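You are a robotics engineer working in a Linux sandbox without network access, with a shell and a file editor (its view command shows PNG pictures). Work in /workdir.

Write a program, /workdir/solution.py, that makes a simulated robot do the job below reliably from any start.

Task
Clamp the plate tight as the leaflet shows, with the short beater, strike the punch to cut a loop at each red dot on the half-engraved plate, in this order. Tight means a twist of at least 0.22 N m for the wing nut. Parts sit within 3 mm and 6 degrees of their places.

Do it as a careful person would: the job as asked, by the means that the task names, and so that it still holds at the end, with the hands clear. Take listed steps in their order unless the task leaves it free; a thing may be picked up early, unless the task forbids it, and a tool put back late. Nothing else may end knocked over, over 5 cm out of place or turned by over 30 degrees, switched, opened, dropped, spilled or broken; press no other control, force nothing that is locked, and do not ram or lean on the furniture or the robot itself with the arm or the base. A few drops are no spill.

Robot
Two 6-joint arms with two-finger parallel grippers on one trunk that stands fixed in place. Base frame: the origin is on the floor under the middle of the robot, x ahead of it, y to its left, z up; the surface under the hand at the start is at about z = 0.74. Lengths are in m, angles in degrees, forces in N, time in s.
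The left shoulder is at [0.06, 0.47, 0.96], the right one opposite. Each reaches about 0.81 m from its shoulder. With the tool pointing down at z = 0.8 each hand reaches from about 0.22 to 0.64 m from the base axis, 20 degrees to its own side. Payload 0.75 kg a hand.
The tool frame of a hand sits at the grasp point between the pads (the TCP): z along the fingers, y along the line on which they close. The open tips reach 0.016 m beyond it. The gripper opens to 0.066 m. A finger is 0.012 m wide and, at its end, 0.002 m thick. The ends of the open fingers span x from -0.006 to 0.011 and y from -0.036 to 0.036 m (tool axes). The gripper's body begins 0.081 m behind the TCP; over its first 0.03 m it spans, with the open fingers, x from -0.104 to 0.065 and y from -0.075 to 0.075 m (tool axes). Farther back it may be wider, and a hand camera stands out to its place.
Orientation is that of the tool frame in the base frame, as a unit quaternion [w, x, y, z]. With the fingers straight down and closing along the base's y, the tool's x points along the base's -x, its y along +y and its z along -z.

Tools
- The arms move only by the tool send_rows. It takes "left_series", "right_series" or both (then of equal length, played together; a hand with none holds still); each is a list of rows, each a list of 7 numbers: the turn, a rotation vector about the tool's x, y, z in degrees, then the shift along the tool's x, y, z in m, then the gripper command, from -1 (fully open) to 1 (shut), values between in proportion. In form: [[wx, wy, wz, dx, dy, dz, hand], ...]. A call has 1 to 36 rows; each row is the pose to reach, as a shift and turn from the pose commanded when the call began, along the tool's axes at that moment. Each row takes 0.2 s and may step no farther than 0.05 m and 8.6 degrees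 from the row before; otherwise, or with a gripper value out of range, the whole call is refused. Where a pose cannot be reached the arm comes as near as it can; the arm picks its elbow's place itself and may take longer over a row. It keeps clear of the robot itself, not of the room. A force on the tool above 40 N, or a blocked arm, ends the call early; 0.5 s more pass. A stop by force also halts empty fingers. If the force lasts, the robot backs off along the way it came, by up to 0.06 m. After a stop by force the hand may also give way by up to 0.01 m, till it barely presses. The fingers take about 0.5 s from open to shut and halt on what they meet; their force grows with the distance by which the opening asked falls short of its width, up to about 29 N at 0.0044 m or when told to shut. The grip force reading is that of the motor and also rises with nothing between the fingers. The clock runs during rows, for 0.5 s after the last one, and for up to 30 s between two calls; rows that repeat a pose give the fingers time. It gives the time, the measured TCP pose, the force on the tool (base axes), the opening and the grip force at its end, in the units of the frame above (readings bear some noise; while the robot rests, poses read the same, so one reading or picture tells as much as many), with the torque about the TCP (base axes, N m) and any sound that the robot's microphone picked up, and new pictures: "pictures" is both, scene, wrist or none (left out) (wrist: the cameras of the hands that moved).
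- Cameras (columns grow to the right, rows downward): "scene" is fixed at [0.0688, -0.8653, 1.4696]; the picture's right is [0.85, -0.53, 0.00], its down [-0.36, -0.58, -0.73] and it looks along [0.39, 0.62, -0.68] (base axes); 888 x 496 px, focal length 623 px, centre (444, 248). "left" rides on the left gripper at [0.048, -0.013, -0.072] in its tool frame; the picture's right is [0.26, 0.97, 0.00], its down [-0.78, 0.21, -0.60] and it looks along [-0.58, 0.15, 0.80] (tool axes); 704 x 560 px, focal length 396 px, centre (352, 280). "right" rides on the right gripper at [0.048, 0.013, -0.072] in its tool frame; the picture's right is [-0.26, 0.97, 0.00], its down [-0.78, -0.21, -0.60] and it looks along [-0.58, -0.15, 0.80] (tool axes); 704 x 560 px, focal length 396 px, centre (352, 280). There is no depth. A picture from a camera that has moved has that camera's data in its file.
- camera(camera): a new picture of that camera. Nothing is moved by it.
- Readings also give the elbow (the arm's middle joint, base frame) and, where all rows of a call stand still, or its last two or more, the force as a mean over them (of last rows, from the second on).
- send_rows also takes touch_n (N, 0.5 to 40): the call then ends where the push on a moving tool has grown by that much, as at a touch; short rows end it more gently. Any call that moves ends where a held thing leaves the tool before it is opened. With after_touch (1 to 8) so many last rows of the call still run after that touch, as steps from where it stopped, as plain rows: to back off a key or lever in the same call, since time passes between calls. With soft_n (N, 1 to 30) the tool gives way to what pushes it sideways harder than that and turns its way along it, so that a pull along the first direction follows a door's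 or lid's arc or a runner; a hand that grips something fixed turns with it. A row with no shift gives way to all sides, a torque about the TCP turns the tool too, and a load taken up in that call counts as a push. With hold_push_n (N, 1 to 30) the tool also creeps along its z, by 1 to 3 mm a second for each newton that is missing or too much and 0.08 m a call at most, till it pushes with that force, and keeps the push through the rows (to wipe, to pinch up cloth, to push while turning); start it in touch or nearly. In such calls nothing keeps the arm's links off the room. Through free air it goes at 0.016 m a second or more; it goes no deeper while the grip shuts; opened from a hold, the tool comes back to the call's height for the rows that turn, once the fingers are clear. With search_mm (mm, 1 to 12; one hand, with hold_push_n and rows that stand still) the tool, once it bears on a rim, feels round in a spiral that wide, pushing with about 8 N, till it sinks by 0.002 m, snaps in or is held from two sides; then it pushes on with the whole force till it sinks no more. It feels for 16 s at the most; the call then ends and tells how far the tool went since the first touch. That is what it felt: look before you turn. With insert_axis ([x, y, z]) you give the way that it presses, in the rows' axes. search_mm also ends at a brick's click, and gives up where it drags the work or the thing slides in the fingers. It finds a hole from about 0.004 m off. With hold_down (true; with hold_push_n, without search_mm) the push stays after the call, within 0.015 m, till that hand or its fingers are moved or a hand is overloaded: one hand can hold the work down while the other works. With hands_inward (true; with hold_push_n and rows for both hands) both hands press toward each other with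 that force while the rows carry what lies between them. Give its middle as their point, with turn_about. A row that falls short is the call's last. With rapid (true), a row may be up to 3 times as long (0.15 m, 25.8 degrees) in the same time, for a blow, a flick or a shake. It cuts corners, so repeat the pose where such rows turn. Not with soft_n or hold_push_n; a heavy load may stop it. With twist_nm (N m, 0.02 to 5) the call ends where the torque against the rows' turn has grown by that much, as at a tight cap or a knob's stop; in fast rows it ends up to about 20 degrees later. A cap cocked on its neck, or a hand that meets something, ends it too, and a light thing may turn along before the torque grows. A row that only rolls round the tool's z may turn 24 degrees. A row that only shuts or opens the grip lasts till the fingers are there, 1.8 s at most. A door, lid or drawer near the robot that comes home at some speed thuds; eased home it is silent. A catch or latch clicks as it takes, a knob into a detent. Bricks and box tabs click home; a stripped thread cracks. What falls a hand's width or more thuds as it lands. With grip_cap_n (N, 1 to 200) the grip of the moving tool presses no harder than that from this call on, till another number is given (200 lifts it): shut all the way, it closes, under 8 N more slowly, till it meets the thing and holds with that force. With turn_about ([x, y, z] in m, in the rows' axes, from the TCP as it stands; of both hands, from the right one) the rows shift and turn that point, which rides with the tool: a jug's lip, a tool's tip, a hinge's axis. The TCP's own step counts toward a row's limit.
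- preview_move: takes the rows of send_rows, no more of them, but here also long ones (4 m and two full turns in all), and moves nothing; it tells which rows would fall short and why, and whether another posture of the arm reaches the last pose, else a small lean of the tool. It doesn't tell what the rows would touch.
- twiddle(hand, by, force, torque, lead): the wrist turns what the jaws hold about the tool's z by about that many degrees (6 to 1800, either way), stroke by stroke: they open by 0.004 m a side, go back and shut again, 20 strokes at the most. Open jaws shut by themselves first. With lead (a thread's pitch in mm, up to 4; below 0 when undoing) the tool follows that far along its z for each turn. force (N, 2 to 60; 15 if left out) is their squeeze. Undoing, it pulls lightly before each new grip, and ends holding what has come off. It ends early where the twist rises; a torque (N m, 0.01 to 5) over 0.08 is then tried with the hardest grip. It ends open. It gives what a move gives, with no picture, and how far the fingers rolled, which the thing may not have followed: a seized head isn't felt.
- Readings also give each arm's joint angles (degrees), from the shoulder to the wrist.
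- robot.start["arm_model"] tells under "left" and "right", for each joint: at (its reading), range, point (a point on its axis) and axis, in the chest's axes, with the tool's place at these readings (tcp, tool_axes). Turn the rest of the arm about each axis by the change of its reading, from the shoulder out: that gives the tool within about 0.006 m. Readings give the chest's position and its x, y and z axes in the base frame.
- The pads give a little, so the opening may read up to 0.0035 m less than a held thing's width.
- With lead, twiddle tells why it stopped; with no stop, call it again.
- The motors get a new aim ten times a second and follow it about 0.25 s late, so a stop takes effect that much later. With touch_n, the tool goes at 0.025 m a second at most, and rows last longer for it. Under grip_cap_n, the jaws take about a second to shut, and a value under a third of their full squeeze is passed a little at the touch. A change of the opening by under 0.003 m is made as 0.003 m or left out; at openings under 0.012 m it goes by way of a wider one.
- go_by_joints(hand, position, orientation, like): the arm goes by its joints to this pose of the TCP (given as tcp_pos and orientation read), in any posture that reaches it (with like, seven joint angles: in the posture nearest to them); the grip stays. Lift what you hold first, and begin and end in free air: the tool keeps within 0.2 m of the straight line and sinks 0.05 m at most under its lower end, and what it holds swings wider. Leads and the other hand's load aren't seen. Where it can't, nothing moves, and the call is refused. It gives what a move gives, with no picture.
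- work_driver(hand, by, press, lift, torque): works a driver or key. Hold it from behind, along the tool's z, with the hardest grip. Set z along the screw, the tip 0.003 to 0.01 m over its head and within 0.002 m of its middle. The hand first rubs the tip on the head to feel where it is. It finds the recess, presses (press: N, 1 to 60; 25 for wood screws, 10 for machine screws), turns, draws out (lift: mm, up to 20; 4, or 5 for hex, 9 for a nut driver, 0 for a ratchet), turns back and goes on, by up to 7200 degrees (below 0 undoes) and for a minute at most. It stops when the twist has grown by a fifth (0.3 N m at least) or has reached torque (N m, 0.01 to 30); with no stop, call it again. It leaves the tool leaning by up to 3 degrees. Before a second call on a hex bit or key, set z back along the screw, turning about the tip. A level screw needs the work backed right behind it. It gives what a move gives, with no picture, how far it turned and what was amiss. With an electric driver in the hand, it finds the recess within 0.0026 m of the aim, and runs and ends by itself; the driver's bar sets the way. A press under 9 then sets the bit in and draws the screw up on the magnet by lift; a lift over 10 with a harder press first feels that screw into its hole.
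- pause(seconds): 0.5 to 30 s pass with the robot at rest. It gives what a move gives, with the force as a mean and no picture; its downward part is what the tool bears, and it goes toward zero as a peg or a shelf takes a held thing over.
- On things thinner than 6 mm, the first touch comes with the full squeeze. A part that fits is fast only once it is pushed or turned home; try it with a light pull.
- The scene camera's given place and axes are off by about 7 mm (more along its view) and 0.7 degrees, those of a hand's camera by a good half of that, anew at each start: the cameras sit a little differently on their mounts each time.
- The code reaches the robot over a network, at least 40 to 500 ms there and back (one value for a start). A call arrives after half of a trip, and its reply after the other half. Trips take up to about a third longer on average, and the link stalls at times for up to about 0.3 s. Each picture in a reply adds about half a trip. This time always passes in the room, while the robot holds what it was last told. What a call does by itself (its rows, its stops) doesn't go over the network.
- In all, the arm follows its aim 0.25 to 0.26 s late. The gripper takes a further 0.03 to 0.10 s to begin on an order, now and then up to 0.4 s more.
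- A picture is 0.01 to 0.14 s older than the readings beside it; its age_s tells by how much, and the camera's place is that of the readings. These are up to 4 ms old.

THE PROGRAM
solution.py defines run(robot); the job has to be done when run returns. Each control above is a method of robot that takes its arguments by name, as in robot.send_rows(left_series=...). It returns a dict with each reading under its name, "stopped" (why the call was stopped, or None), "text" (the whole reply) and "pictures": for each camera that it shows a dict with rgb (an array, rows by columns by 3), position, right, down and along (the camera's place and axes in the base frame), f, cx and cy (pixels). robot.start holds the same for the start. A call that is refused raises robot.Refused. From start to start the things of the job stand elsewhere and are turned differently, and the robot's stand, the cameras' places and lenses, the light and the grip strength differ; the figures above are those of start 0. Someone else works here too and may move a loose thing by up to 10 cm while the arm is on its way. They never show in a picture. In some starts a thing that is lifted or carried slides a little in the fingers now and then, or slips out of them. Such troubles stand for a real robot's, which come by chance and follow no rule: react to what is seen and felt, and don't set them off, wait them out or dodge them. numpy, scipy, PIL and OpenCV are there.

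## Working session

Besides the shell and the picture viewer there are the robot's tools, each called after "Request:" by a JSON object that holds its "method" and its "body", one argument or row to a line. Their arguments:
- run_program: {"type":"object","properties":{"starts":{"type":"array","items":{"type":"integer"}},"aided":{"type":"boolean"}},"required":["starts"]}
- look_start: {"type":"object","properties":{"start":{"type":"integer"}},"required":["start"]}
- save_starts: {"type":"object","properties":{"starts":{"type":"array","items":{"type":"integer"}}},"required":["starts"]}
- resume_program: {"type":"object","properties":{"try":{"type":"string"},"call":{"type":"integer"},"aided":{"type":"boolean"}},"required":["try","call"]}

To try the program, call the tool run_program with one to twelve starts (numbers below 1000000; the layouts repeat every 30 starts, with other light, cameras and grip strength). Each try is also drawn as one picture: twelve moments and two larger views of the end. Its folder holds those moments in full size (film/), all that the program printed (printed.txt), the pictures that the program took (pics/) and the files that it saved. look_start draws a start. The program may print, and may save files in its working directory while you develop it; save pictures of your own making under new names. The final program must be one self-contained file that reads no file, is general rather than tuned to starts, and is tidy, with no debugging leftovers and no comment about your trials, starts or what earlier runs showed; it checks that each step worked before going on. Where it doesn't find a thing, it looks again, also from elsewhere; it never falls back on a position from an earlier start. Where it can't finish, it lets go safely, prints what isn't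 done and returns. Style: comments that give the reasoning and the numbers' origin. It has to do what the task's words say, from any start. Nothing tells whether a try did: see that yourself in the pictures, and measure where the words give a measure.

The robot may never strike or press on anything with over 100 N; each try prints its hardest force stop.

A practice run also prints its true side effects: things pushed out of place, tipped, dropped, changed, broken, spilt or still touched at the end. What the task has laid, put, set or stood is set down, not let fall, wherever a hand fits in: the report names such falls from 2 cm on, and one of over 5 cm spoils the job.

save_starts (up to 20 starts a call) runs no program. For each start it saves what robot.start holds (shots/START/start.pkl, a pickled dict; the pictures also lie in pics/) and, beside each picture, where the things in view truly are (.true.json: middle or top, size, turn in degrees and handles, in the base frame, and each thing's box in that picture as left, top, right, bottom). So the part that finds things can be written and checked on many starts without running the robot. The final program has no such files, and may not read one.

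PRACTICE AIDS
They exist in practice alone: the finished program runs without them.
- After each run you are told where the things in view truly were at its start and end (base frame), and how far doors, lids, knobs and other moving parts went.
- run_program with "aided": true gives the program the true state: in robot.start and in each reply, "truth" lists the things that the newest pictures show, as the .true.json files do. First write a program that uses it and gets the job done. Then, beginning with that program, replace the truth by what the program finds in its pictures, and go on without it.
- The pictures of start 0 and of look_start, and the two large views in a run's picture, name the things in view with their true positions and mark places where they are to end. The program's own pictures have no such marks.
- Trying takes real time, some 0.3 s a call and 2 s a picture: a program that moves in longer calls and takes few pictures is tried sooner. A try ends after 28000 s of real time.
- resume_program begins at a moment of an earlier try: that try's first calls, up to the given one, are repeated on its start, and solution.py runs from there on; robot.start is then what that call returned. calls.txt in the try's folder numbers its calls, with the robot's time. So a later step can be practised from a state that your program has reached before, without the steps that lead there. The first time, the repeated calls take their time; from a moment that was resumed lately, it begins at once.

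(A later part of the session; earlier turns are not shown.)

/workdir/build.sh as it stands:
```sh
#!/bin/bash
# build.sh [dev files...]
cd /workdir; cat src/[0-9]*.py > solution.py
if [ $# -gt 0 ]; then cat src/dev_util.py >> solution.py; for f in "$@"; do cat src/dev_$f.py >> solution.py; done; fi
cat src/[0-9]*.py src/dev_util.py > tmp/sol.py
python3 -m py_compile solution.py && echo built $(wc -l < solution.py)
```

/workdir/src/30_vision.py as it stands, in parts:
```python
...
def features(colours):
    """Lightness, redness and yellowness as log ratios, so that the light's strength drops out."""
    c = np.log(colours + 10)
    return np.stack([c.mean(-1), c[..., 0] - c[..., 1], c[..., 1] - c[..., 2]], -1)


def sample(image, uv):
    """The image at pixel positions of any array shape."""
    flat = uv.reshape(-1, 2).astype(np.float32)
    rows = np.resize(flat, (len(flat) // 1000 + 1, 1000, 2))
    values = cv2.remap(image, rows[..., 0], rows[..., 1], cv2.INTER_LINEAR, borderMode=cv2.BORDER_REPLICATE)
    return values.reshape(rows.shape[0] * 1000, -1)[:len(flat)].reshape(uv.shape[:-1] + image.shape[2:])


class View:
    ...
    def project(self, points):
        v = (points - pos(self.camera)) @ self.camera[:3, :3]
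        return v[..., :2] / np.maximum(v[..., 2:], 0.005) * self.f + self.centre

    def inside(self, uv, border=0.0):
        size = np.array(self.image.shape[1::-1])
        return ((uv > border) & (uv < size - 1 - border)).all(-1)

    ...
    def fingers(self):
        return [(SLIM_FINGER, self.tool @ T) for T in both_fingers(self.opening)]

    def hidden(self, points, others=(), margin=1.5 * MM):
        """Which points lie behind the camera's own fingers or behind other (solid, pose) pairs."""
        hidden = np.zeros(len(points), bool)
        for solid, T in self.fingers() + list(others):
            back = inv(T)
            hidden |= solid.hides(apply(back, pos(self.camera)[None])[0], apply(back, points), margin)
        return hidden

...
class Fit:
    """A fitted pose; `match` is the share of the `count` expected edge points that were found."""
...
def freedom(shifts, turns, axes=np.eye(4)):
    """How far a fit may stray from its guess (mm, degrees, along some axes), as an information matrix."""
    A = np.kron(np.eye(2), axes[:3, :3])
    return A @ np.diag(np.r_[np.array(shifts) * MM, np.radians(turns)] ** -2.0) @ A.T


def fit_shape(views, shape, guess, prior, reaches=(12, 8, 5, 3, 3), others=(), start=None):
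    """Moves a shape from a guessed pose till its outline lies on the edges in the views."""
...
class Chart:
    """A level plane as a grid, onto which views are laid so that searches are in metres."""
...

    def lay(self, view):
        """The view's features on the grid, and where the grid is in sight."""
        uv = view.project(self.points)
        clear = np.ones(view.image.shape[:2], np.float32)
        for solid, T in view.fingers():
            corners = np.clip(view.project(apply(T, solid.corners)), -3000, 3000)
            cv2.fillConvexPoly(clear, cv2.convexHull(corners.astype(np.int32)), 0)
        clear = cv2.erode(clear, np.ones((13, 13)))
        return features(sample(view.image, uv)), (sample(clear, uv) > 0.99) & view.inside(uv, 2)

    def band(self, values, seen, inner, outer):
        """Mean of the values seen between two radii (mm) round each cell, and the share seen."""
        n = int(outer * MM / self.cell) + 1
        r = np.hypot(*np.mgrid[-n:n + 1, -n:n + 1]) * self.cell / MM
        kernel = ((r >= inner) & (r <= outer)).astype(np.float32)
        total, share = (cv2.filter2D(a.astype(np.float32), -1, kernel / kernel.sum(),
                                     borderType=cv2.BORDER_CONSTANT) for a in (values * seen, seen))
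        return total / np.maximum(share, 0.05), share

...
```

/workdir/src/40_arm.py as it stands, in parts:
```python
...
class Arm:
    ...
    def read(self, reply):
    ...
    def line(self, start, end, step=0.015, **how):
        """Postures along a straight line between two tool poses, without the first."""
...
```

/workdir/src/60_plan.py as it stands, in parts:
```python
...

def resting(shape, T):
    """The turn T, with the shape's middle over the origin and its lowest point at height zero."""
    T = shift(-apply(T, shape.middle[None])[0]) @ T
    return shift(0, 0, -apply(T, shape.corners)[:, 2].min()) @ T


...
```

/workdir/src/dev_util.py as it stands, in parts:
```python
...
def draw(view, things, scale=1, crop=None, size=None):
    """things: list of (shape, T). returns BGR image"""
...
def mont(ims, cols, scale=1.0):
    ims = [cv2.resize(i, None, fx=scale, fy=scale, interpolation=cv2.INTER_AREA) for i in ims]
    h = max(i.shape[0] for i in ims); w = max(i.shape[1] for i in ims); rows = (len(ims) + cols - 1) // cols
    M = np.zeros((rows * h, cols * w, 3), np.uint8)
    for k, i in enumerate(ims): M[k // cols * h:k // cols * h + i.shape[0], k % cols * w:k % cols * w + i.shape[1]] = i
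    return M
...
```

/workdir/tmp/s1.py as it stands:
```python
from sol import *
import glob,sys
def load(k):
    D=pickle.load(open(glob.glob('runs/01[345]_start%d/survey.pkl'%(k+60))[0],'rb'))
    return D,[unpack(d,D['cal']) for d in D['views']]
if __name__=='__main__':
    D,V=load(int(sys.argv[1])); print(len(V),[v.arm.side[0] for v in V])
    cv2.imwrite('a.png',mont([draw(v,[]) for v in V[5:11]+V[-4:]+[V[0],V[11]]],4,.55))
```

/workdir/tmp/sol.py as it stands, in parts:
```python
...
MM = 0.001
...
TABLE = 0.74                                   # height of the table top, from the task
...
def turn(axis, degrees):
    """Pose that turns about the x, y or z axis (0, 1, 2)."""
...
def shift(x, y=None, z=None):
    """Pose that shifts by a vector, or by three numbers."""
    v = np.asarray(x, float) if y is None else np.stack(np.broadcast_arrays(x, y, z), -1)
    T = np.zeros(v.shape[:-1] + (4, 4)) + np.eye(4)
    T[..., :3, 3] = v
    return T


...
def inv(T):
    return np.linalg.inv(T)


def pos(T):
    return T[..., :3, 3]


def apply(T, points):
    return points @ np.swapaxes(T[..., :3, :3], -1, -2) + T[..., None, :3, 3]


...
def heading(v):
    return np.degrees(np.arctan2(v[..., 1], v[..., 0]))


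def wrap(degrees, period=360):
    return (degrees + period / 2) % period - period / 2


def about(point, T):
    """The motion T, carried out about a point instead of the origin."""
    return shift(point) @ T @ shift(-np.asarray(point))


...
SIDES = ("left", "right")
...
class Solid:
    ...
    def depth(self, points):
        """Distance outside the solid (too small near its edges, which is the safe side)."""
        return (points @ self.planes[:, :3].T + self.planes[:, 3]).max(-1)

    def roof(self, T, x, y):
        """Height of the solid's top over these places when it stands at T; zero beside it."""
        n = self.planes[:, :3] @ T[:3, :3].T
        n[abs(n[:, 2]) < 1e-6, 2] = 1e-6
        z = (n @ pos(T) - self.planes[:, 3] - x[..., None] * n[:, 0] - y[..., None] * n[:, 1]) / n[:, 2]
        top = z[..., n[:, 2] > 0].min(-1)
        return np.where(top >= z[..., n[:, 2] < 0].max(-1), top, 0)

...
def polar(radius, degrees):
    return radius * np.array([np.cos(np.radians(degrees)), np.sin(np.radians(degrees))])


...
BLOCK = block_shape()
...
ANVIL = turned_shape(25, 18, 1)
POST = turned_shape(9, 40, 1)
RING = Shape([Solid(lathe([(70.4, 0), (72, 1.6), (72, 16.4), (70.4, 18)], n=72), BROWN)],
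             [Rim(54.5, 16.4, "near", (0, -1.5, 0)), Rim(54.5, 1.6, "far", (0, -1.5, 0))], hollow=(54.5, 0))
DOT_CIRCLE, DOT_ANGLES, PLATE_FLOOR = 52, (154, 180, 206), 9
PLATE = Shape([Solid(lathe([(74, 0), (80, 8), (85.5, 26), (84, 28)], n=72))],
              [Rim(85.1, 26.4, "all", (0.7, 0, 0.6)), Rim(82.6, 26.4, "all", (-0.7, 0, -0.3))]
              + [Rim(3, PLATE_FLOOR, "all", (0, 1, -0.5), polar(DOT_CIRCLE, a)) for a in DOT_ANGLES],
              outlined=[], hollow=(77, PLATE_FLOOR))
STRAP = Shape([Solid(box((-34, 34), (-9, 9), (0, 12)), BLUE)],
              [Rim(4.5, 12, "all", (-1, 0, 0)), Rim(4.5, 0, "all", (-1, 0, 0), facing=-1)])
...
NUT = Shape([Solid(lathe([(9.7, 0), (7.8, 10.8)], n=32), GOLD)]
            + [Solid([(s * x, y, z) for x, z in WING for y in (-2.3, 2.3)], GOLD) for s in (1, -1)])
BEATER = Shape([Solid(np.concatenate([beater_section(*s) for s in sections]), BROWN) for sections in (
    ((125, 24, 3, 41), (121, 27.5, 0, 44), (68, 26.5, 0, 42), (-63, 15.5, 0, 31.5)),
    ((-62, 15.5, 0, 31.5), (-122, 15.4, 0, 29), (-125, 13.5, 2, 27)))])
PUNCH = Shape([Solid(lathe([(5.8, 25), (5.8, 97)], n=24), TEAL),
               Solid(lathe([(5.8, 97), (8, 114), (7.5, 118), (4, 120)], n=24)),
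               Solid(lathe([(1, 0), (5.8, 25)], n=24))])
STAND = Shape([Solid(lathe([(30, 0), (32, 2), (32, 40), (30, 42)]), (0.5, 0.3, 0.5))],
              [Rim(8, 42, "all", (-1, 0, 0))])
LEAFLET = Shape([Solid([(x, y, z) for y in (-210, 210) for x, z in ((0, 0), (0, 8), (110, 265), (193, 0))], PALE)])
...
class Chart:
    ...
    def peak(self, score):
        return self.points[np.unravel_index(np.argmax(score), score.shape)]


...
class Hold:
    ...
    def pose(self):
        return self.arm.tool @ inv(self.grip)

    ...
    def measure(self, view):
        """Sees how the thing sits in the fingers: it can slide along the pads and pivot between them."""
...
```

```bash
cd /workdir; python3 - <<'E'
s=open('src/30_vision.py').read()
old=s[s.index('    def lay(self, view):'):s.index('    def band(')]
new='''    def lay(self, view, others=()):
        """The view's features on the grid, and where the grid is in sight."""
        uv = view.project(self.points)
        clear = np.ones(view.image.shape[:2], np.float32)
        for k, (solid, T) in enumerate(view.fingers() + list(others)):
            corners = apply(T, solid.corners)
            if ((corners - pos(view.camera)) @ view.camera[:3, 2]).min() > 0 or k < 2:
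                hull = cv2.convexHull(np.clip(view.project(corners), -3000, 3000).astype(np.int32))
                cv2.fillConvexPoly(clear, hull, 0)
                cv2.polylines(clear, [hull], True, 0, 13 if k < 2 else 5)
        return features(sample(view.image, uv)), (sample(clear, uv) > 0.99) & view.inside(uv, 2)

'''
s=s.replace(old,new)
open('src/30_vision.py','w').write(s)
E
cat > src/55_search.py <<'E'


# ----------------------------------------------------------------------------------------------
# Finding things. Views are laid onto one level chart; there a coloured thing shows as its
# footprint and a steel one as the circle of its top. Each likely spot is then put to the test
# by fitting the thing's shape to the views.
# ----------------------------------------------------------------------------------------------

WORKTOP = np.array([[0.2, -0.7], [0.86, 0.58]])  # corners of the part of the table that is searched


def resting(shape, T=np.eye(4)):
    """The turn T, with the shape's middle over the origin and its lowest point at height zero."""
    T = shift(-apply(T, shape.middle[None])[0]) @ T
    return shift(0, 0, -apply(T, shape.corners)[:, 2].min()) @ T


class Look:
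    """How a sort of thing is recognised.

    `colour`: its redness and yellowness over the table's, and their spread (none for steel);
    `period`: the turn after which it looks the same; `rests`: the ways it lies on a level top.
    """

    def __init__(self, shape, colour, period, *rests):
        self.shape, self.colour, self.period = shape, colour, period
        self.rests = [resting(shape, T) for T in rests or [np.eye(4)]]


LOOKS = {
    "stand": Look(STAND, (0.15, 0.26, 0.06), 0),
    "ring": Look(RING, (0.41, 0.36, 0.08), 0),
    "plate": Look(PLATE, (0.12, 0.19, 0.07), 360),
    "beater": Look(BEATER, (0.26, 0.05, 0.09), 360),
    "strap": Look(STRAP, (-0.41, -0.43, 0.16), 180),
    "nut": Look(NUT, (0.18, 0.55, 0.16), 360, turn(0, 110), np.eye(4)),
    "anvil": Look(ANVIL, None, 0),
    "post": Look(POST, None, 0),
}


def correlate(values, kernel):
    return cv2.filter2D(values.astype(np.float32), -1, kernel.astype(np.float32), borderType=cv2.BORDER_CONSTANT)


def footprint(shape, T, cell):
    """A kernel that is positive under a shape and negative in a strip round it, each part summing to one."""
    n = int((shape.radius + 12 * MM) / cell)
    x, y = np.mgrid[-n:n + 1, -n:n + 1] * cell
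    under = sum(solid.roof(T, x, y) for solid in shape.solids) > 0
    if shape.hollow and not shape.hollow[1]:
        under &= np.hypot(x, y) > shape.hollow[0] * MM
    away = cv2.distanceTransform((~under).astype(np.uint8), cv2.DIST_L2, 3) * cell
    strip = (away > 4 * MM) & (away < 12 * MM)
    return under / under.sum() - 0.7 * strip / strip.sum()


def mosaic(chart, views, others, measure):
    """The mean over the views of some measure of their features, with zero where none sees the chart."""
    total, weight = 0, 0.01
    for view in views:
        F, seen = chart.lay(view, others)
        if seen.any():
            total, weight = total + measure(F - view.arm.table_colour) * seen, weight + seen
    return total / weight + np.zeros(chart.points.shape[:2])


def edge_directions(F):
    """Edges as complex numbers of twice their normal's angle, so that either contrast adds up."""
    F = cv2.GaussianBlur(F, (0, 0), 0.7) * [1, 2, 1.5]
    g = np.gradient(F, axis=0) + 1j * np.gradient(F, axis=1)
    return (g ** 2).sum(-1) / ((abs(g) ** 2).sum(-1) + 0.035 ** 2)


def likely_spots(views, look, rest, area, level, others):
    """Poses where a thing may lie in one way, the likeliest first."""
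    height = apply(rest, look.shape.corners)[:, 2].max()
    if look.colour:
        chart = Chart(*area, level + 0.7 * height, 2 * MM)
        like = mosaic(chart, views, others,
                      lambda F: np.exp(-0.5 * ((F[..., 1:] - look.colour[:2]) ** 2).sum(-1) / look.colour[2] ** 2))
        yaws = np.arange(0, look.period, 10) if look.period and not look.shape.hollow else [0]
        scores = np.array([correlate(like, footprint(look.shape, turn(2, yaw) @ rest, chart.cell)) for yaw in yaws])
    else:
        chart, yaws = Chart(*area, level + height - 0.5 * MM, 1.25 * MM), [0]
        edges = mosaic(chart, views, others, edge_directions)
        x, y = np.mgrid[-25:26, -25:26] * chart.cell
        ring = np.exp(-0.5 * ((np.hypot(x, y) - look.shape.corners[:, 0].max()) / MM) ** 2)
        kernel = ring / ring.sum() * np.exp(2j * np.arctan2(y, x))
        scores = 1.5 * (correlate(edges.real, kernel.real) + correlate(edges.imag, kernel.imag))[None]
    score = scores.max(0)
    while score.max() > 0.12:
        at = np.unravel_index(np.argmax(score), score.shape)
        spot = chart.points[at]
        yield shift(spot[0], spot[1], level) @ turn(2, yaws[scores[:, at[0], at[1]].argmax()]) @ rest, score.max()
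        score[np.linalg.norm(chart.points - spot, axis=-1) < min(look.shape.radius, 0.04)] = 0


def clearest(views, shape, T, others, count=3):
    """The few views that show most of a thing."""
    def worth(view):
        points = apply(T, shape.corners[::len(shape.corners) // 24 + 1])
        shown = (view.inside(view.project(points), 4) & ~view.hidden(points, others)).mean()
        return max(shown - 0.3, 0) / np.linalg.norm(pos(view.camera) - points.mean(0))
    worths = np.array([worth(view) for view in views])
    return [views[k] for k in np.argsort(-worths)[:count] if worths[k] > 0]


def dots_heading(views, T):
    """The turn of a plate about its middle that brings its three dots onto the reddest spots."""
    turns = np.arange(0, 360, 2.0)
    dots = np.array([[*polar(DOT_CIRCLE, a), PLATE_FLOOR] for a in DOT_ANGLES]) * MM
    points = apply(T @ turn(2, turns), dots).reshape(-1, 3)
    score = np.zeros(len(turns))
    for view in views:
        uv = view.project(points)
        red = cv2.dilate(features(view.image)[..., 1] - view.arm.table_colour[1], np.ones((7, 7)))
        score += (np.clip(sample(red, uv) - 0.35, -0.1, 0.3) * (view.inside(uv) & ~view.hidden(points))).reshape(-1, 3).sum(1)
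    return turns[np.argmax(np.convolve(np.r_[score[-1], score, score[0]], np.ones(3), "valid"))], score.max()


def examine(views, name, guess, others):
    """The best fit of a thing near a guessed pose."""
    look = LOOKS[name]
    views = clearest(views, look.shape, guess, others)
    if not views:
        return Fit(guess, 0.0, 0, None)
    prior = freedom([8, 8, 1.5], [0.5, 0.5, 15 if look.period else 0.01])
    reach = 7 * MM * views[0].f / np.linalg.norm(pos(views[0].camera) - pos(guess))
    reaches = np.round(np.geomspace(reach, 3, 5))
    middle = apply(guess, look.shape.middle[None])[0]
    if name == "plate":
        guess = fit_shape(views, look.shape, guess, prior, reaches, others).pose
        heading_, seen = dots_heading(views, guess)
        guess = guess @ turn(2, heading_)
        if seen < 0.3:
            return Fit(guess, 0.0, 0, None)
    elif name in ("nut", "beater"):
        # Their footprints say little about which way round they lie.
        starts = about(middle, turn(2, np.arange(0, 360, 30 if name == "nut" else 180))) @ guess
        guess = max((fit_shape(views[:2], look.shape, T, prior, reaches[::2], others) for T in starts),
                    key=lambda fit: fit.match).pose
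    return fit_shape(views, look.shape, guess, prior, reaches, others)
E
python3 - <<'E'
s=open('/workdir/src/60_plan.py').read()
i=s.index('def resting'); j=s.index('ROUND = ')
s=s[:i]+s[j:]
open('/workdir/src/60_plan.py','w').write(s)
E
./build.sh; cd tmp; cat > s3.py <<'E'
from s1 import *
import time,itertools
L=pickle.load(open('layouts.pkl','rb'))
def setcol(V,B):
    ch=Chart((.24,-.66),(.8,.53),TABLE,.01)
    for s in SIDES:
        W=[v for v in V if v.arm.side==s]
        g=np.median(np.concatenate([F[seen&(np.linalg.norm(ch.points-pos(B),axis=-1)>.17)] for F,seen in map(ch.lay,W)]),0)
        for v in W: v.arm.table_colour=g
if __name__=='__main__':
  for k in map(int,sys.argv[1:]):
    D,V=load(k); B=D['block']; setcol(V,B); P=L[k]['parts']
    known=[(BLOCK,B)]+[(LEAFLET,T) for n,T in P if n=='leaflet']
    for name,look in LOOKS.items():
        t0=time.time(); oth=[(s,T) for sh,T in known for s in sh.solids]; tr=[T for n,T in P if n==name]; out=[]
        for T,sc in itertools.islice(likely_spots(V,look,look.rests[0],WORKTOP,TABLE,oth),len(tr)+2):
            f=examine(V,name,T,oth); m=lambda T:apply(T,look.shape.middle[None])[0]
            U=min(tr,key=lambda U:np.linalg.norm(m(U)-m(f.pose))); d=np.linalg.norm(m(U)-m(f.pose))*1e3
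            out.append(('%.2f m%.2f '%(sc,f.match))+('d%.1f a%d'%(d,wrap(heading(f.pose[:3,0])-heading(U[:3,0]),look.period) if look.period else 0) if d<20 else 'X'))
        known+=[(look.shape,U) for U in tr]
        print(k,name,' | '.join(out),'%.1fs'%(time.time()-t0))
E
python3 s3.py 3 0 14
```

```text
built 1405
3 stand 0.59 m0.58 d2.7 a0 | 0.35 m0.07 X | 0.35 m0.07 X 1.1s
3 ring 0.75 m0.81 d3.1 a0 1.0s
3 plate 0.51 m0.73 d3.3 a0 | 0.31 m0.00 X | 0.29 m0.00 X 1.5s
3 beater 0.48 m0.76 d1.5 a0 | 0.45 m0.72 d3.0 a0 | 0.39 m0.41 X 2.2s
3 strap 0.90 m0.86 d3.4 a0 | 0.84 m0.95 d1.4 a0 | 0.78 m0.98 d0.5 a0 | 0.44 m0.29 X | 0.40 m0.23 X 1.5s
3 nut 0.60 m0.88 d3.7 a0 | 0.57 m0.86 d3.3 a-1 | 0.55 m0.95 d4.3 a0 | 0.27 m0.26 X | 0.26 m0.23 X 3.2s
3 anvil 0.89 m0.57 d4.6 a0 | 0.47 m0.15 X | 0.43 m0.14 X 4.4s
3 post 0.73 m0.61 d2.7 a0 | 0.59 m0.78 d2.4 a0 | 0.56 m0.16 X | 0.55 m0.49 X | 0.52 m0.78 d2.8 a0 4.6s
0 stand 0.50 m0.00 X | 0.46 m0.68 d4.8 a0 | 0.39 m0.07 X 1.1s
0 ring 0.72 m0.82 d4.6 a0 1.1s
0 plate 0.49 m0.81 d3.6 a0 | 0.32 m0.00 d13.4 a8 | 0.32 m0.16 d12.3 a8 1.7s
0 beater 0.45 m0.51 d6.6 a0 | 0.41 m0.56 d5.8 a0 | 0.34 m0.52 X 2.1s
0 strap 0.86 m0.83 d5.3 a0 | 0.84 m0.72 d7.8 a-1 | 0.82 m0.48 d4.8 a0 | 0.37 m0.23 X | 0.36 m0.29 X 1.5s
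0 nut 0.63 m0.84 d6.4 a-1 | 0.61 m0.75 d4.5 a0 | 0.53 m0.53 d5.4 a3 | 0.26 m0.60 d6.0 a0 | 0.26 m0.21 X 3.3s
0 anvil 0.98 m0.71 d3.1 a0 | 0.51 m0.00 X | 0.49 m0.00 X 4.1s
0 post 0.70 m0.73 d6.1 a0 | 0.51 m0.00 X | 0.48 m0.40 X | 0.48 m0.18 X | 0.48 m0.00 X 4.1s
14 stand 0.45 m0.52 d4.8 a0 | 0.39 m0.08 X | 0.39 m0.04 X 1.0s
14 ring 0.69 m0.90 d4.1 a0 1.0s
14 plate 0.51 m0.70 d4.0 a0 | 0.33 m0.00 d10.6 a-10 | 0.31 m0.00 X 1.6s
14 beater 0.53 m0.62 d5.3 a-1 | 0.50 m0.34 d9.9 a0 | 0.41 m0.12 X 2.2s
14 strap 0.84 m0.86 d1.6 a0 | 0.80 m0.70 d1.1 a0 | 0.78 m0.65 d6.4 a0 | 0.42 m0.26 X | 0.36 m0.33 X 1.6s
14 nut 0.58 m0.69 d1.8 a0 | 0.50 m0.48 d2.4 a-1 | 0.49 m0.57 d2.2 a0 | 0.27 m0.27 X | 0.25 m0.18 X 3.3s
14 anvil 0.94 m0.70 d3.7 a0 | 0.49 m0.24 X | 0.37 m0.17 X 4.1s
14 post 1.16 m0.70 d3.0 a0 | 0.73 m0.58 d4.1 a0 | 0.49 m0.42 X | 0.45 m0.39 d2.9 a0 | 0.44 m0.47 X 4.3s
```

```bash
cd /workdir; python3 - <<'E'
s=open('src/55_search.py').read()
s=s.replace('''    return fit_shape(views, look.shape, guess, prior, reaches, others)
''','''    fit = fit_shape(views, look.shape, guess, prior, reaches, others)
    # Far from the block the views disagree by a millimetre or two, so each is judged on its own.
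    near = freedom([1.5] * 3, [0.5, 0.5, 2])
    fit.match = np.mean([fit_shape([view], look.shape, fit.pose, near, (5, 3), others).match for view in views])
    return fit


def search(views, name, standing, count, area=WORKTOP, level=TABLE):
    """Up to `count` things of one sort that are not among those known to be standing there."""
    look = LOOKS[name]
    others = [(solid, T) for shape, T in standing for solid in shape.solids
              if apply(T, solid.corners)[:, 2].max() > level + 2 * MM]
    found = []
    for rest in look.rests:
        tried = 0
        for guess, score in likely_spots(views, look, rest, area, level, others):
            middle = apply(guess, look.shape.middle[None])
            if any(solid.depth(apply(inv(T), middle))[0] < 4 * MM for solid, T in others):
                continue
            found.append(examine(views, name, guess, others))
            found[-1].score = score
            tried += 1
            if tried >= count + (2 if look.colour else 8):
                break
    best = []
    for fit in sorted(found, key=lambda fit: -fit.match - 0.4 * fit.score):
        middle = pos(fit.pose @ shift(look.shape.middle))
        if fit.match > 0.3 and all(np.linalg.norm(middle - pos(f.pose @ shift(look.shape.middle))) > 0.016 for f in best):
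            best.append(fit)
    return best[:count + 1]
''')
open('src/55_search.py','w').write(s)
E
./build.sh; cd tmp; cat > s4.py <<'E'
from s3 import *
for k in map(int,sys.argv[1:]):
    D,V=load(k); B=D['block']; setcol(V,B); P=L[k]['parts']; line=[]; t0=time.time()
    known=[(BLOCK,B)]+[(LEAFLET,T) for n,T in P if n=='leaflet']
    for name,look in LOOKS.items():
        tr=[T for n,T in P if n==name]; out=[]
        W=[v for v in V if name not in('anvil','post') or (v.arm.side=='left')==(name=='anvil')]
        R=search(W,name,known,len(tr))
        for f in R:
            m=lambda T:apply(T,look.shape.middle[None])[0]
            U=min(tr,key=lambda U:np.linalg.norm(m(U)-m(f.pose))); d=np.linalg.norm(m(U)-m(f.pose))*1e3
            a=wrap(heading(f.pose[:3,0])-heading(U[:3,0]),look.period) if look.period else 0
            out.append('%d'%(f.match*100)+('X' if d>12 else 'A' if abs(a)>6 or abs(f.pose[2,2]-U[2,2])>.3 else ''))
        known+=[(look.shape,f.pose) for f in R[:len(tr)]]
        if name=='stand': known+=[(PUNCH,T) for n,T in P if n=='punch']
        line.append(name[:3]+' '+' '.join(out[:len(tr)])+('('+out[-1]+')' if len(out)>len(tr) else ''))
    print(k,' | '.join(line),'%.0fs'%(time.time()-t0),flush=True)
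E
export OMP_NUM_THREADS=1 OPENBLAS_NUM_THREADS=1; python3 s4.py $(seq 0 14) > o1.txt & python3 s4.py $(seq 15 29) > o2.txt; wait; cat o1.txt o2.txt
```

```text
built 1434
0 sta 72 | rin 99 | pla 89 | bea 69(56X) | str 98 92 86(37X) | nut 91 90 93 | anv 71(34X) | pos 78 60 49(41X) 24s
1 sta 84 | rin 95 | pla 93 | bea 87 | str 99 90 87(34X) | nut 97 94 87 | anv 75(37X) | pos 74 69 64(47X) 22s
2 sta 82 | rin 99 | pla 91 | bea 86 | str 99 99 95(36X) | nut 96 95 96(34A) | anv 74(39X) | pos 60 66 51(42X) 22s
3 sta 59 | rin 98 | pla 90 | bea 84(48X) | str 98 95 100 | nut 95 90 82(30X) | anv 74(32X) | pos 77 77 59(45X) 21s
4 sta 82 | rin 97 | pla 89 | bea 73(52X) | str 99 98 85(33X) | nut 100 96 89 | anv 55(48X) | pos 87 77 68(47X) 25s
5 sta 68 | rin 98 | pla 91 | bea 87 | str 100 95 97(36X) | nut 97 97 88 | anv 66(35X) | pos 84 60 61(50X) 19s
6 sta 83 | rin 99 | pla 92 | bea 86 | str 98 93 84(51X) | nut 89 88 82 | anv 69(41X) | pos 80 58 60(44X) 22s
7 sta 62 | rin 99 | pla 89 | bea 86(31X) | str 88 87 87(39X) | nut 96 90 79 | anv 74(37X) | pos 82 61 62(47X) 25s
8 sta 53 | rin 99 | pla  | bea 90 | str 97 94 90(35X) | nut 95 93 84 | anv 63(41X) | pos 74 71 58(51X) 24s
9 sta 80 | rin 96 | pla 86 | bea 88 | str 99 97 98(35X) | nut 97 96 77 | anv 63(37X) | pos 65 72 61(31X) 22s
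10 sta 33 | rin 98 | pla 82 | bea 75 | str 99 99 87(36X) | nut 97 89 86 | anv 65(45X) | pos 82 69 71(40X) 20s
11 sta 82 | rin 98 | pla 93 | bea 76X | str 100 98X 91(31X) | nut 99 95X 91X | anv 77(52X) | pos 70 67X 66(52X) 16s
12 sta 72 | rin 97 | pla 88 | bea 80 | str 99 98 92(40X) | nut 95 92 87 | anv 67(48X) | pos 67 63 60(47X) 15s
13 sta 57 | rin 99 | pla 88 | bea 90 | str 99 100 89(37X) | nut 99 94 97(44X) | anv 55(36X) | pos 76 65 69(47X) 17s
14 sta 73 | rin 97 | pla 91 | bea 75 | str 99 99 71(31X) | nut 91 93 74 | anv 81(42X) | pos 70 59 59(47X) 19s
15 sta 50 | rin 96 | pla  | bea 87 | str 99 90 80(34X) | nut 98 98 97 | anv 68(52X) | pos 78 61 59X(39X) 22s
16 sta 55 | rin 97 | pla 87 | bea 84 | str 99 97 97(35X) | nut 94 95 92 | anv 70(40X) | pos 86 69 51(44X) 22s
17 sta 66 | rin 99 | pla 89 | bea 83 | str 97 99 92(40X) | nut 96 94 89 | anv 62(30X) | pos 87 73 67(40X) 22s
18 sta 72 | rin 100 | pla 90 | bea 66(46X) | str 95 99 88(37X) | nut 96 95 94 | anv 75(35X) | pos 78 64 57(41X) 23s
19 sta 53 | rin 98 | pla 83 | bea 90 | str 96 87 89(32X) | nut 91 89 86(35X) | anv 70(39X) | pos 56 54 48(44X) 23s
20 sta 67 | rin 96 | pla 90 | bea 81 | str 99 98 93(34X) | nut 91 89 87(45X) | anv 79(40X) | pos 66 68 57(42X) 22s
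21 sta 80 | rin 99 | pla 87 | bea 75 | str 98 99 97 | nut 92 91 87 | anv 77(44X) | pos 70 69 65(48X) 22s
22 sta 78 | rin 97 | pla 88 | bea 86 | str 98 98 86(32X) | nut 94 94 93(32X) | anv 74(39X) | pos 86 81 70(38X) 24s
23 sta 72 | rin 98 | pla 92 | bea 83 | str 99 100 92(54X) | nut 94 88 81 | anv 85(54X) | pos 74 59 70(50X) 25s
24 sta 76 | rin 99 | pla 89 | bea 73 | str 99 89 91(32X) | nut 95 93 86 | anv 61(36X) | pos 77 63 59(48X) 20s
25 sta 83 | rin 97 | pla 33A | bea 80(56X) | str 100 91 83(34X) | nut 97 90 90 | anv 59(44X) | pos 73 70 66(48X) 21s
26 sta 65 | rin 98 | pla 85 | bea 87 | str 98 98 98(36X) | nut 95 93 91 | anv 55(38X) | pos 68 71 69(42X) 16s
27 sta 45 | rin 98 | pla 32X | bea 75 | str 98 97 98(36X) | nut 95 91 89 | anv 67(48X) | pos 85 68 65(45X) 17s
28 sta 55 | rin 99 | pla  | bea 84 | str 98 99 97(50X) | nut 96 92 90 | anv 73(47X) | pos 64 63 42X(43X) 16s
29 sta 63 | rin 99 | pla 88 | bea 91 | str 100 100 92(32X) | nut 94 90 90 | anv 78(41X) | pos 81 70 72(61X) 18s
```

```bash
cd /workdir/tmp; cat > s5.py <<'E'
from s3 import *
ims=[]
for k in (8,15,25,27,28,11):
    D,V=load(k); B=D['block']; setcol(V,B); P=L[k]['parts']
    T=[T for n,T in P if n=='plate'][0]
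    W=clearest(V,PLATE,T,[]); print(k,pos(B),[(s,c[0]) for s,c in D['cal'].items()])
    oth=[(s,B) for s in BLOCK.solids]
    print([((pos(g)-pos(T))*1e3,round(s,2)) for g,s in itertools.islice(likely_spots(V,LOOKS['plate'],LOOKS['plate'].rests[0],WORKTOP,TABLE,oth),3)])
    f=examine(V,'plate',T,oth); print(f.match,(pos(f.pose)-pos(T))*1e3,dots_heading(W,f.pose))
    ims+=[draw(v,[(PLATE,f.pose)],crop=(pos(T),.12),size=260) for v in W]+[np.zeros((260,260,3),np.uint8)]*(3-len(W))
cv2.imwrite('a.png',mont(ims,6))
E
python3 s5.py
```

```text
8 [0.5  0.04 0.77] [('left', array([-0.08,  0.01,  0.05, -0.14, -0.01, -2.28])), ('right', array([-1.33,  0.  ,  0.06,  2.8 ,  1.42,  0.99]))]
[(array([  3., -12.,   0.]), np.float32(0.49)), (array([-21.,  20.,   0.]), np.float32(0.33)), (array([21., 24.,  0.]), np.float32(0.3))]
0.8740499724121712 [-0.28  0.06  0.45] (np.float64(0.0), np.float64(2.7000001072883606))
15 [0.51 0.04 0.77] [('left', array([-0.35, -0.  ,  0.05,  0.01, -1.28,  0.69])), ('right', array([ 0.19,  0.27, -0.13, -1.99,  0.79, -1.19]))]
[(array([  5., -15.,   0.]), np.float32(0.49)), (array([29., 17.,  0.]), np.float32(0.32)), (array([-13.,  21.,   0.]), np.float32(0.31))]
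0.8861927074318589 [ 4.52 -1.42  0.17] (np.float64(0.0), np.float64(2.7000001072883606))
25 [ 0.46 -0.01  0.77] [('left', array([-0.01, -0.27,  0.09, -0.72, -1.05, -2.74])), ('right', array([-0.31, -0.09,  0.29,  0.14, -0.29,  2.12]))]
[(array([  4., -13.,   0.]), np.float32(0.5)), (array([28., 19.,  0.]), np.float32(0.32)), (array([-18.,  21.,   0.]), np.float32(0.3))]
0.9132831110770209 [ 2.04 -1.17  1.15] (np.float64(0.0), np.float64(1.8000000715255737))
27 [0.45 0.04 0.77] [('left', array([-1.08,  0.22, -0.27,  1.42, -0.92,  3.65])), ('right', array([ 0.84,  0.09, -0.06, -3.64,  1.21,  1.21]))]
[(array([  4., -15.,   0.]), np.float32(0.5)), (array([36.,  9.,  0.]), np.float32(0.34)), (array([ 40., -33.,   0.]), np.float32(0.29))]
0.8606424518921448 [ 3.77 -3.09  0.62] (np.float64(0.0), np.float64(2.7000001072883606))
28 [ 0.46 -0.01  0.77] [('left', array([ 0.32, -0.08,  0.01, -0.82, -0.43,  0.88])), ('right', array([ 0.57,  0.08, -0.23, -1.33, -0.48, -1.85]))]
[(array([  1., -12.,   0.]), np.float32(0.49)), (array([29., 18.,  0.]), np.float32(0.32)), (array([ 25., -44.,   0.]), np.float32(0.28))]
0.8854064569782292 [ 1.6  -0.21  0.77] (np.float64(0.0), np.float64(2.1000000834465027))
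11 [ 0.5  -0.07  0.77] [('left', array([ 0.19,  0.08, -0.18, -2.19,  0.98,  3.46])), ('right', array([-0.09,  0.21,  0.03, -1.67,  3.49, -0.31]))]
[(array([-2., -5.,  0.]), np.float32(0.5)), (array([-42., -13.,   0.]), np.float32(0.3)), (array([ -4., -45.,   0.]), np.float32(0.29))]
0.9365509718755528 [-3.46 -4.11  0.07] (np.float64(0.0), np.float64(1.8000000715255737))
```

View /workdir/tmp/a.png

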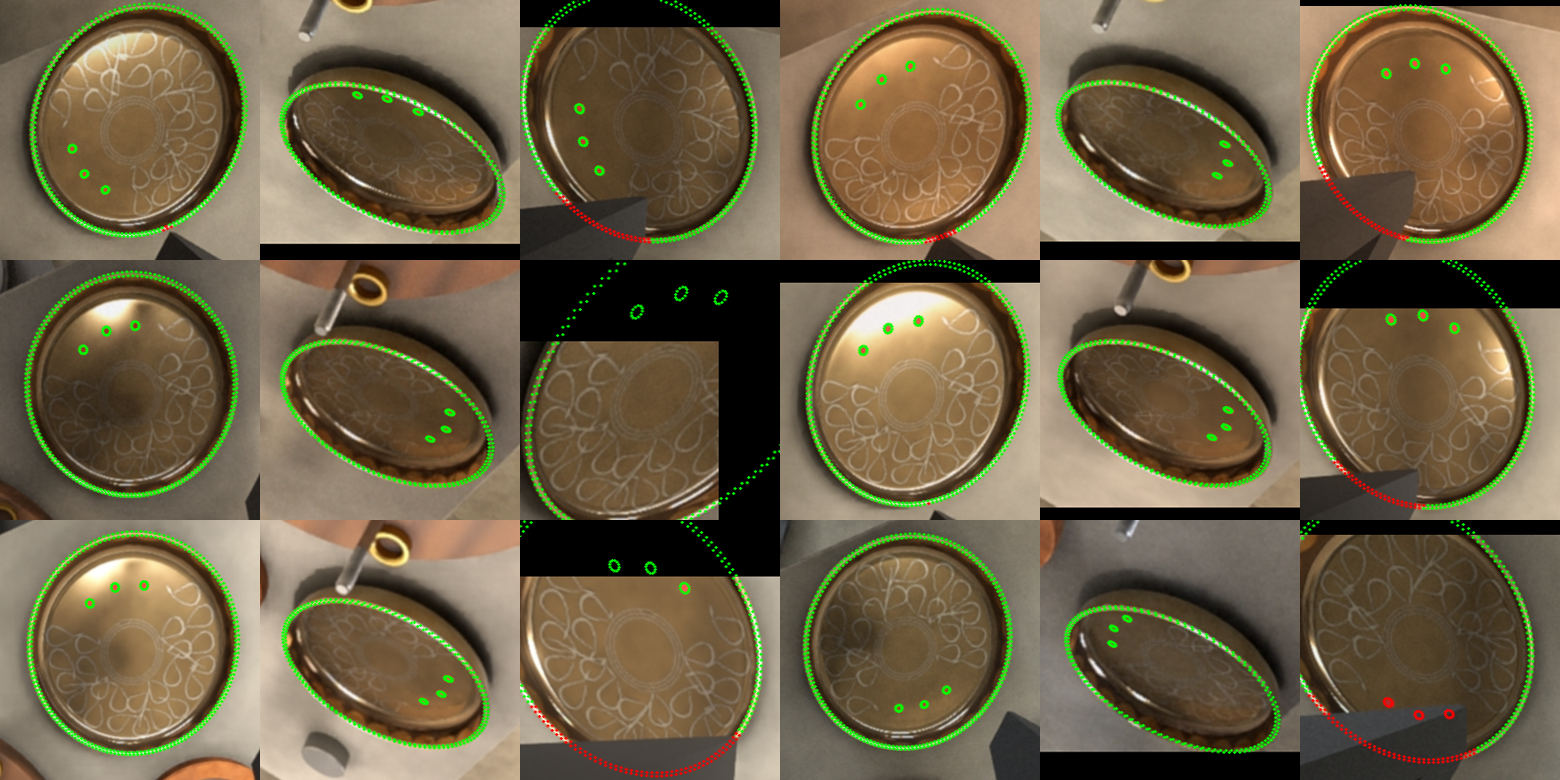

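```bash
cd /workdir; python3 - <<'E'
s=open('src/55_search.py').read()
s=s.replace('Look(PLATE, (0.12, 0.19, 0.07), 360)','Look(PLATE, None, 360)')
s=s.replace('''        x, y = np.mgrid[-25:26, -25:26] * chart.cell
''','''        n = int(look.shape.radius / chart.cell) + 3
        x, y = np.mgrid[-n:n + 1, -n:n + 1] * chart.cell
''')
s=s.replace("if look.period and not look.shape.hollow else [0]","if look.period else [0]")
s=s.replace("(none for steel)","(none for bare metal)").replace("and a steel one as the circle","and a metal one as the circle")
s=s.replace("tried >= count + (2 if look.colour else 8)",'tried >= count + (8 if name == "post" else 2)')
s+='''

def table_colour(views, block):
    """The table's features as one camera shows them; most of what is round the block is table."""
    chart = Chart(*WORKTOP, TABLE, 0.01)
    beside = np.linalg.norm(chart.points - pos(block), axis=-1) > BLOCK.radius + 0.02
    return np.median(np.concatenate([F[seen & beside] for F, seen in map(chart.lay, views)]), 0)


def spot_leaflet(views, block):
    """The leaflet, which leans on a stand behind the block, by its white lower edge."""
    chart = Chart(pos(block)[:2] + (0.1, -0.42), pos(block)[:2] + (0.38, 0.42), TABLE + 4 * MM, 2 * MM)
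    white = mosaic(chart, views, [(solid, block) for solid in BLOCK.solids],
                   lambda F: np.clip(F[..., 0] / 0.45, 0, 1) * (abs(F[..., 1] + 0.03) < 0.1) - 0.5)
    cells = np.stack(np.broadcast_arrays(*np.mgrid[-125:126, -125:126], 0), -1) * 2.0
    yaws, scores = np.arange(-24, 24.1, 1.5), []
    for yaw in yaws:
        x, y = np.moveaxis(cells @ turn(2, yaw)[:3, :3], -1, 0)[:2]
        kernel = (abs(x) < 20) * (abs(y) < 240) * np.where((x > 0) & (abs(y) < 210), 1, -1)
        scores.append(correlate(white, kernel / abs(kernel).sum()))
    k = np.argmax(np.max(scores, (1, 2)))
    return shift(*chart.peak(scores[k])[:2], TABLE) @ turn(2, yaws[k]) if scores[k].max() > 0.1 else None
'''
open('src/55_search.py','w').write(s)
E
./build.sh; cd tmp; cat > s6.py <<'E'
from s3 import *
ims=[]
for k in range(30):
    D,V=load(k); B=D['block']; setcol(V,B); P=L[k]['parts']
    T=[T for n,T in P if n=='leaflet'][0]; U=spot_leaflet(V,B)
    f=search([v for v in V if v.arm.side=='left'],'plate',[(BLOCK,B),(LEAFLET,U)],1)[0]; Tp=[T for n,T in P if n=='plate'][0]
    print(k,(pos(inv(T)@U)*1e3).round(),round(heading((inv(T)@U)[:3,0])),'plate %.2f'%f.match,(pos(inv(Tp)@f.pose)*1e3).round(),round(heading((inv(Tp)@f.pose)[:3,0])),end=' || ' if k%2==0 else '\n')
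    if k<3: ims+=[draw(v,[(LEAFLET,U)]+[(PUNCH,T) for n,T in P if n=='punch']) for v in (V[5],V[-4])]
cv2.imwrite('a.png',mont(ims,3,.7))
print([t for t in D['truth'] if t['name'] in('leaflet','teal punch','punch stand')])
E
python3 s6.py
```

```text
built 1457
0 [-4. -5. -0.] 0 plate 0.99 [-2.  3.  2.] -1 || 1 [ 3.  3. -0.] 1 plate 0.98 [2. 3. 0.] 1
2 [ 5.  3. -0.] 1 plate 1.00 [3. 1. 0.] 1 || 3 [ 3. -5. -0.] 0 plate 0.96 [1. 3. 1.] 0
4 [-2.  5. -0.] 1 plate 0.99 [-1.  6. -0.] 0 || 5 [ 4.  7. -0.] 1 plate 0.99 [-4. -4. -0.] 0
6 [ 0. -5. -0.] 0 plate 0.98 [-0.  2.  1.] -1 || 7 [ 2.  2. -0.] 0 plate 0.98 [ 1. -1.  1.] -1
8 [ 0. -0. -0.] 0 plate 0.97 [ 0.  0. -0.] 0 || 9 [-3.  5. -0.] 0 plate 0.96 [-6.  3.  1.] 1
10 [ 5.  1. -0.] 0 plate 0.91 [ 2. -1.  2.] 1 || 11 [-9. -8. -0.] 0 plate 0.99 [ 3.  4. -0.] -1
12 [ 0. -5. -0.] 1 plate 0.94 [-2. -0.  1.] 0 || 13 [ 5.  8. -0.] 0 plate 0.97 [1. 5. 0.] 1
14 [ 1.  0. -0.] 0 plate 0.98 [-3.  2.  1.] 0 || 15 [ 3. -4. -0.] -1 plate 0.97 [ 4. -2. -0.] 0
16 [-1. -4. -0.] 0 plate 0.94 [ 1. -0. -1.] -1 || 17 [-4. -6. -0.] 0 plate 1.00 [ 3. -0.  1.] -1
18 [ 2.  7. -0.] 1 plate 0.98 [-4. -3.  1.] 1 || 19 [ 8. -3. -0.] 0 plate 0.90 [-6.  4.  2.] 0
20 [ 2.  4. -0.] 0 plate 0.94 [-0.  1.  1.] 0 || 21 [-5.  1. -0.] -1 plate 0.97 [-0. -1.  1.] 1
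22 [-4. -1. -0.] 0 plate 0.97 [ 2. -2.  1.] 0 || 23 [-3.  0. -0.] -1 plate 0.97 [-1. -2.  0.] 1
24 [ 2. -5. -0.] 0 plate 0.97 [ 2. -4.  2.] 0 || 25 [ 1.  0. -0.] 0 plate 0.99 [ 2. -1.  2.] 1
26 [ 3. -0. -0.] -1 plate 0.92 [ 0. -2.  2.] -1 || 27 [ 2. -7. -0.] 0 plate 0.96 [ 4. -3.  0.] -1
28 [ 5.  2. -0.] 0 plate 0.97 [ 2. -0.  1.] 0 || 29 [-0. -2. -0.] 1 plate 0.96 [-2. -1.  1.] 0
[{'name': 'leaflet', 'centre': [0.82, -0.098, 0.873], 'size': [0.42, 0.193, 0.265], 'yaw': -97.0, 'tilt': 0, 'foot_top_z': [0.74, 1.005]}, {'name': 'teal punch', 'centre': [0.712, 0.262, 0.806], 'size': [0.016, 0.016, 0.12], 'yaw': -97.0, 'tilt': 3, 'foot_top_z': [0.746, 0.866]}, {'name': 'punch stand', 'centre': [0.713, 0.265, 0.761], 'size': [0.064, 0.064, 0.042], 'yaw': -97.0, 'tilt': 0, 'foot_top_z': [0.74, 0.782]}]
```

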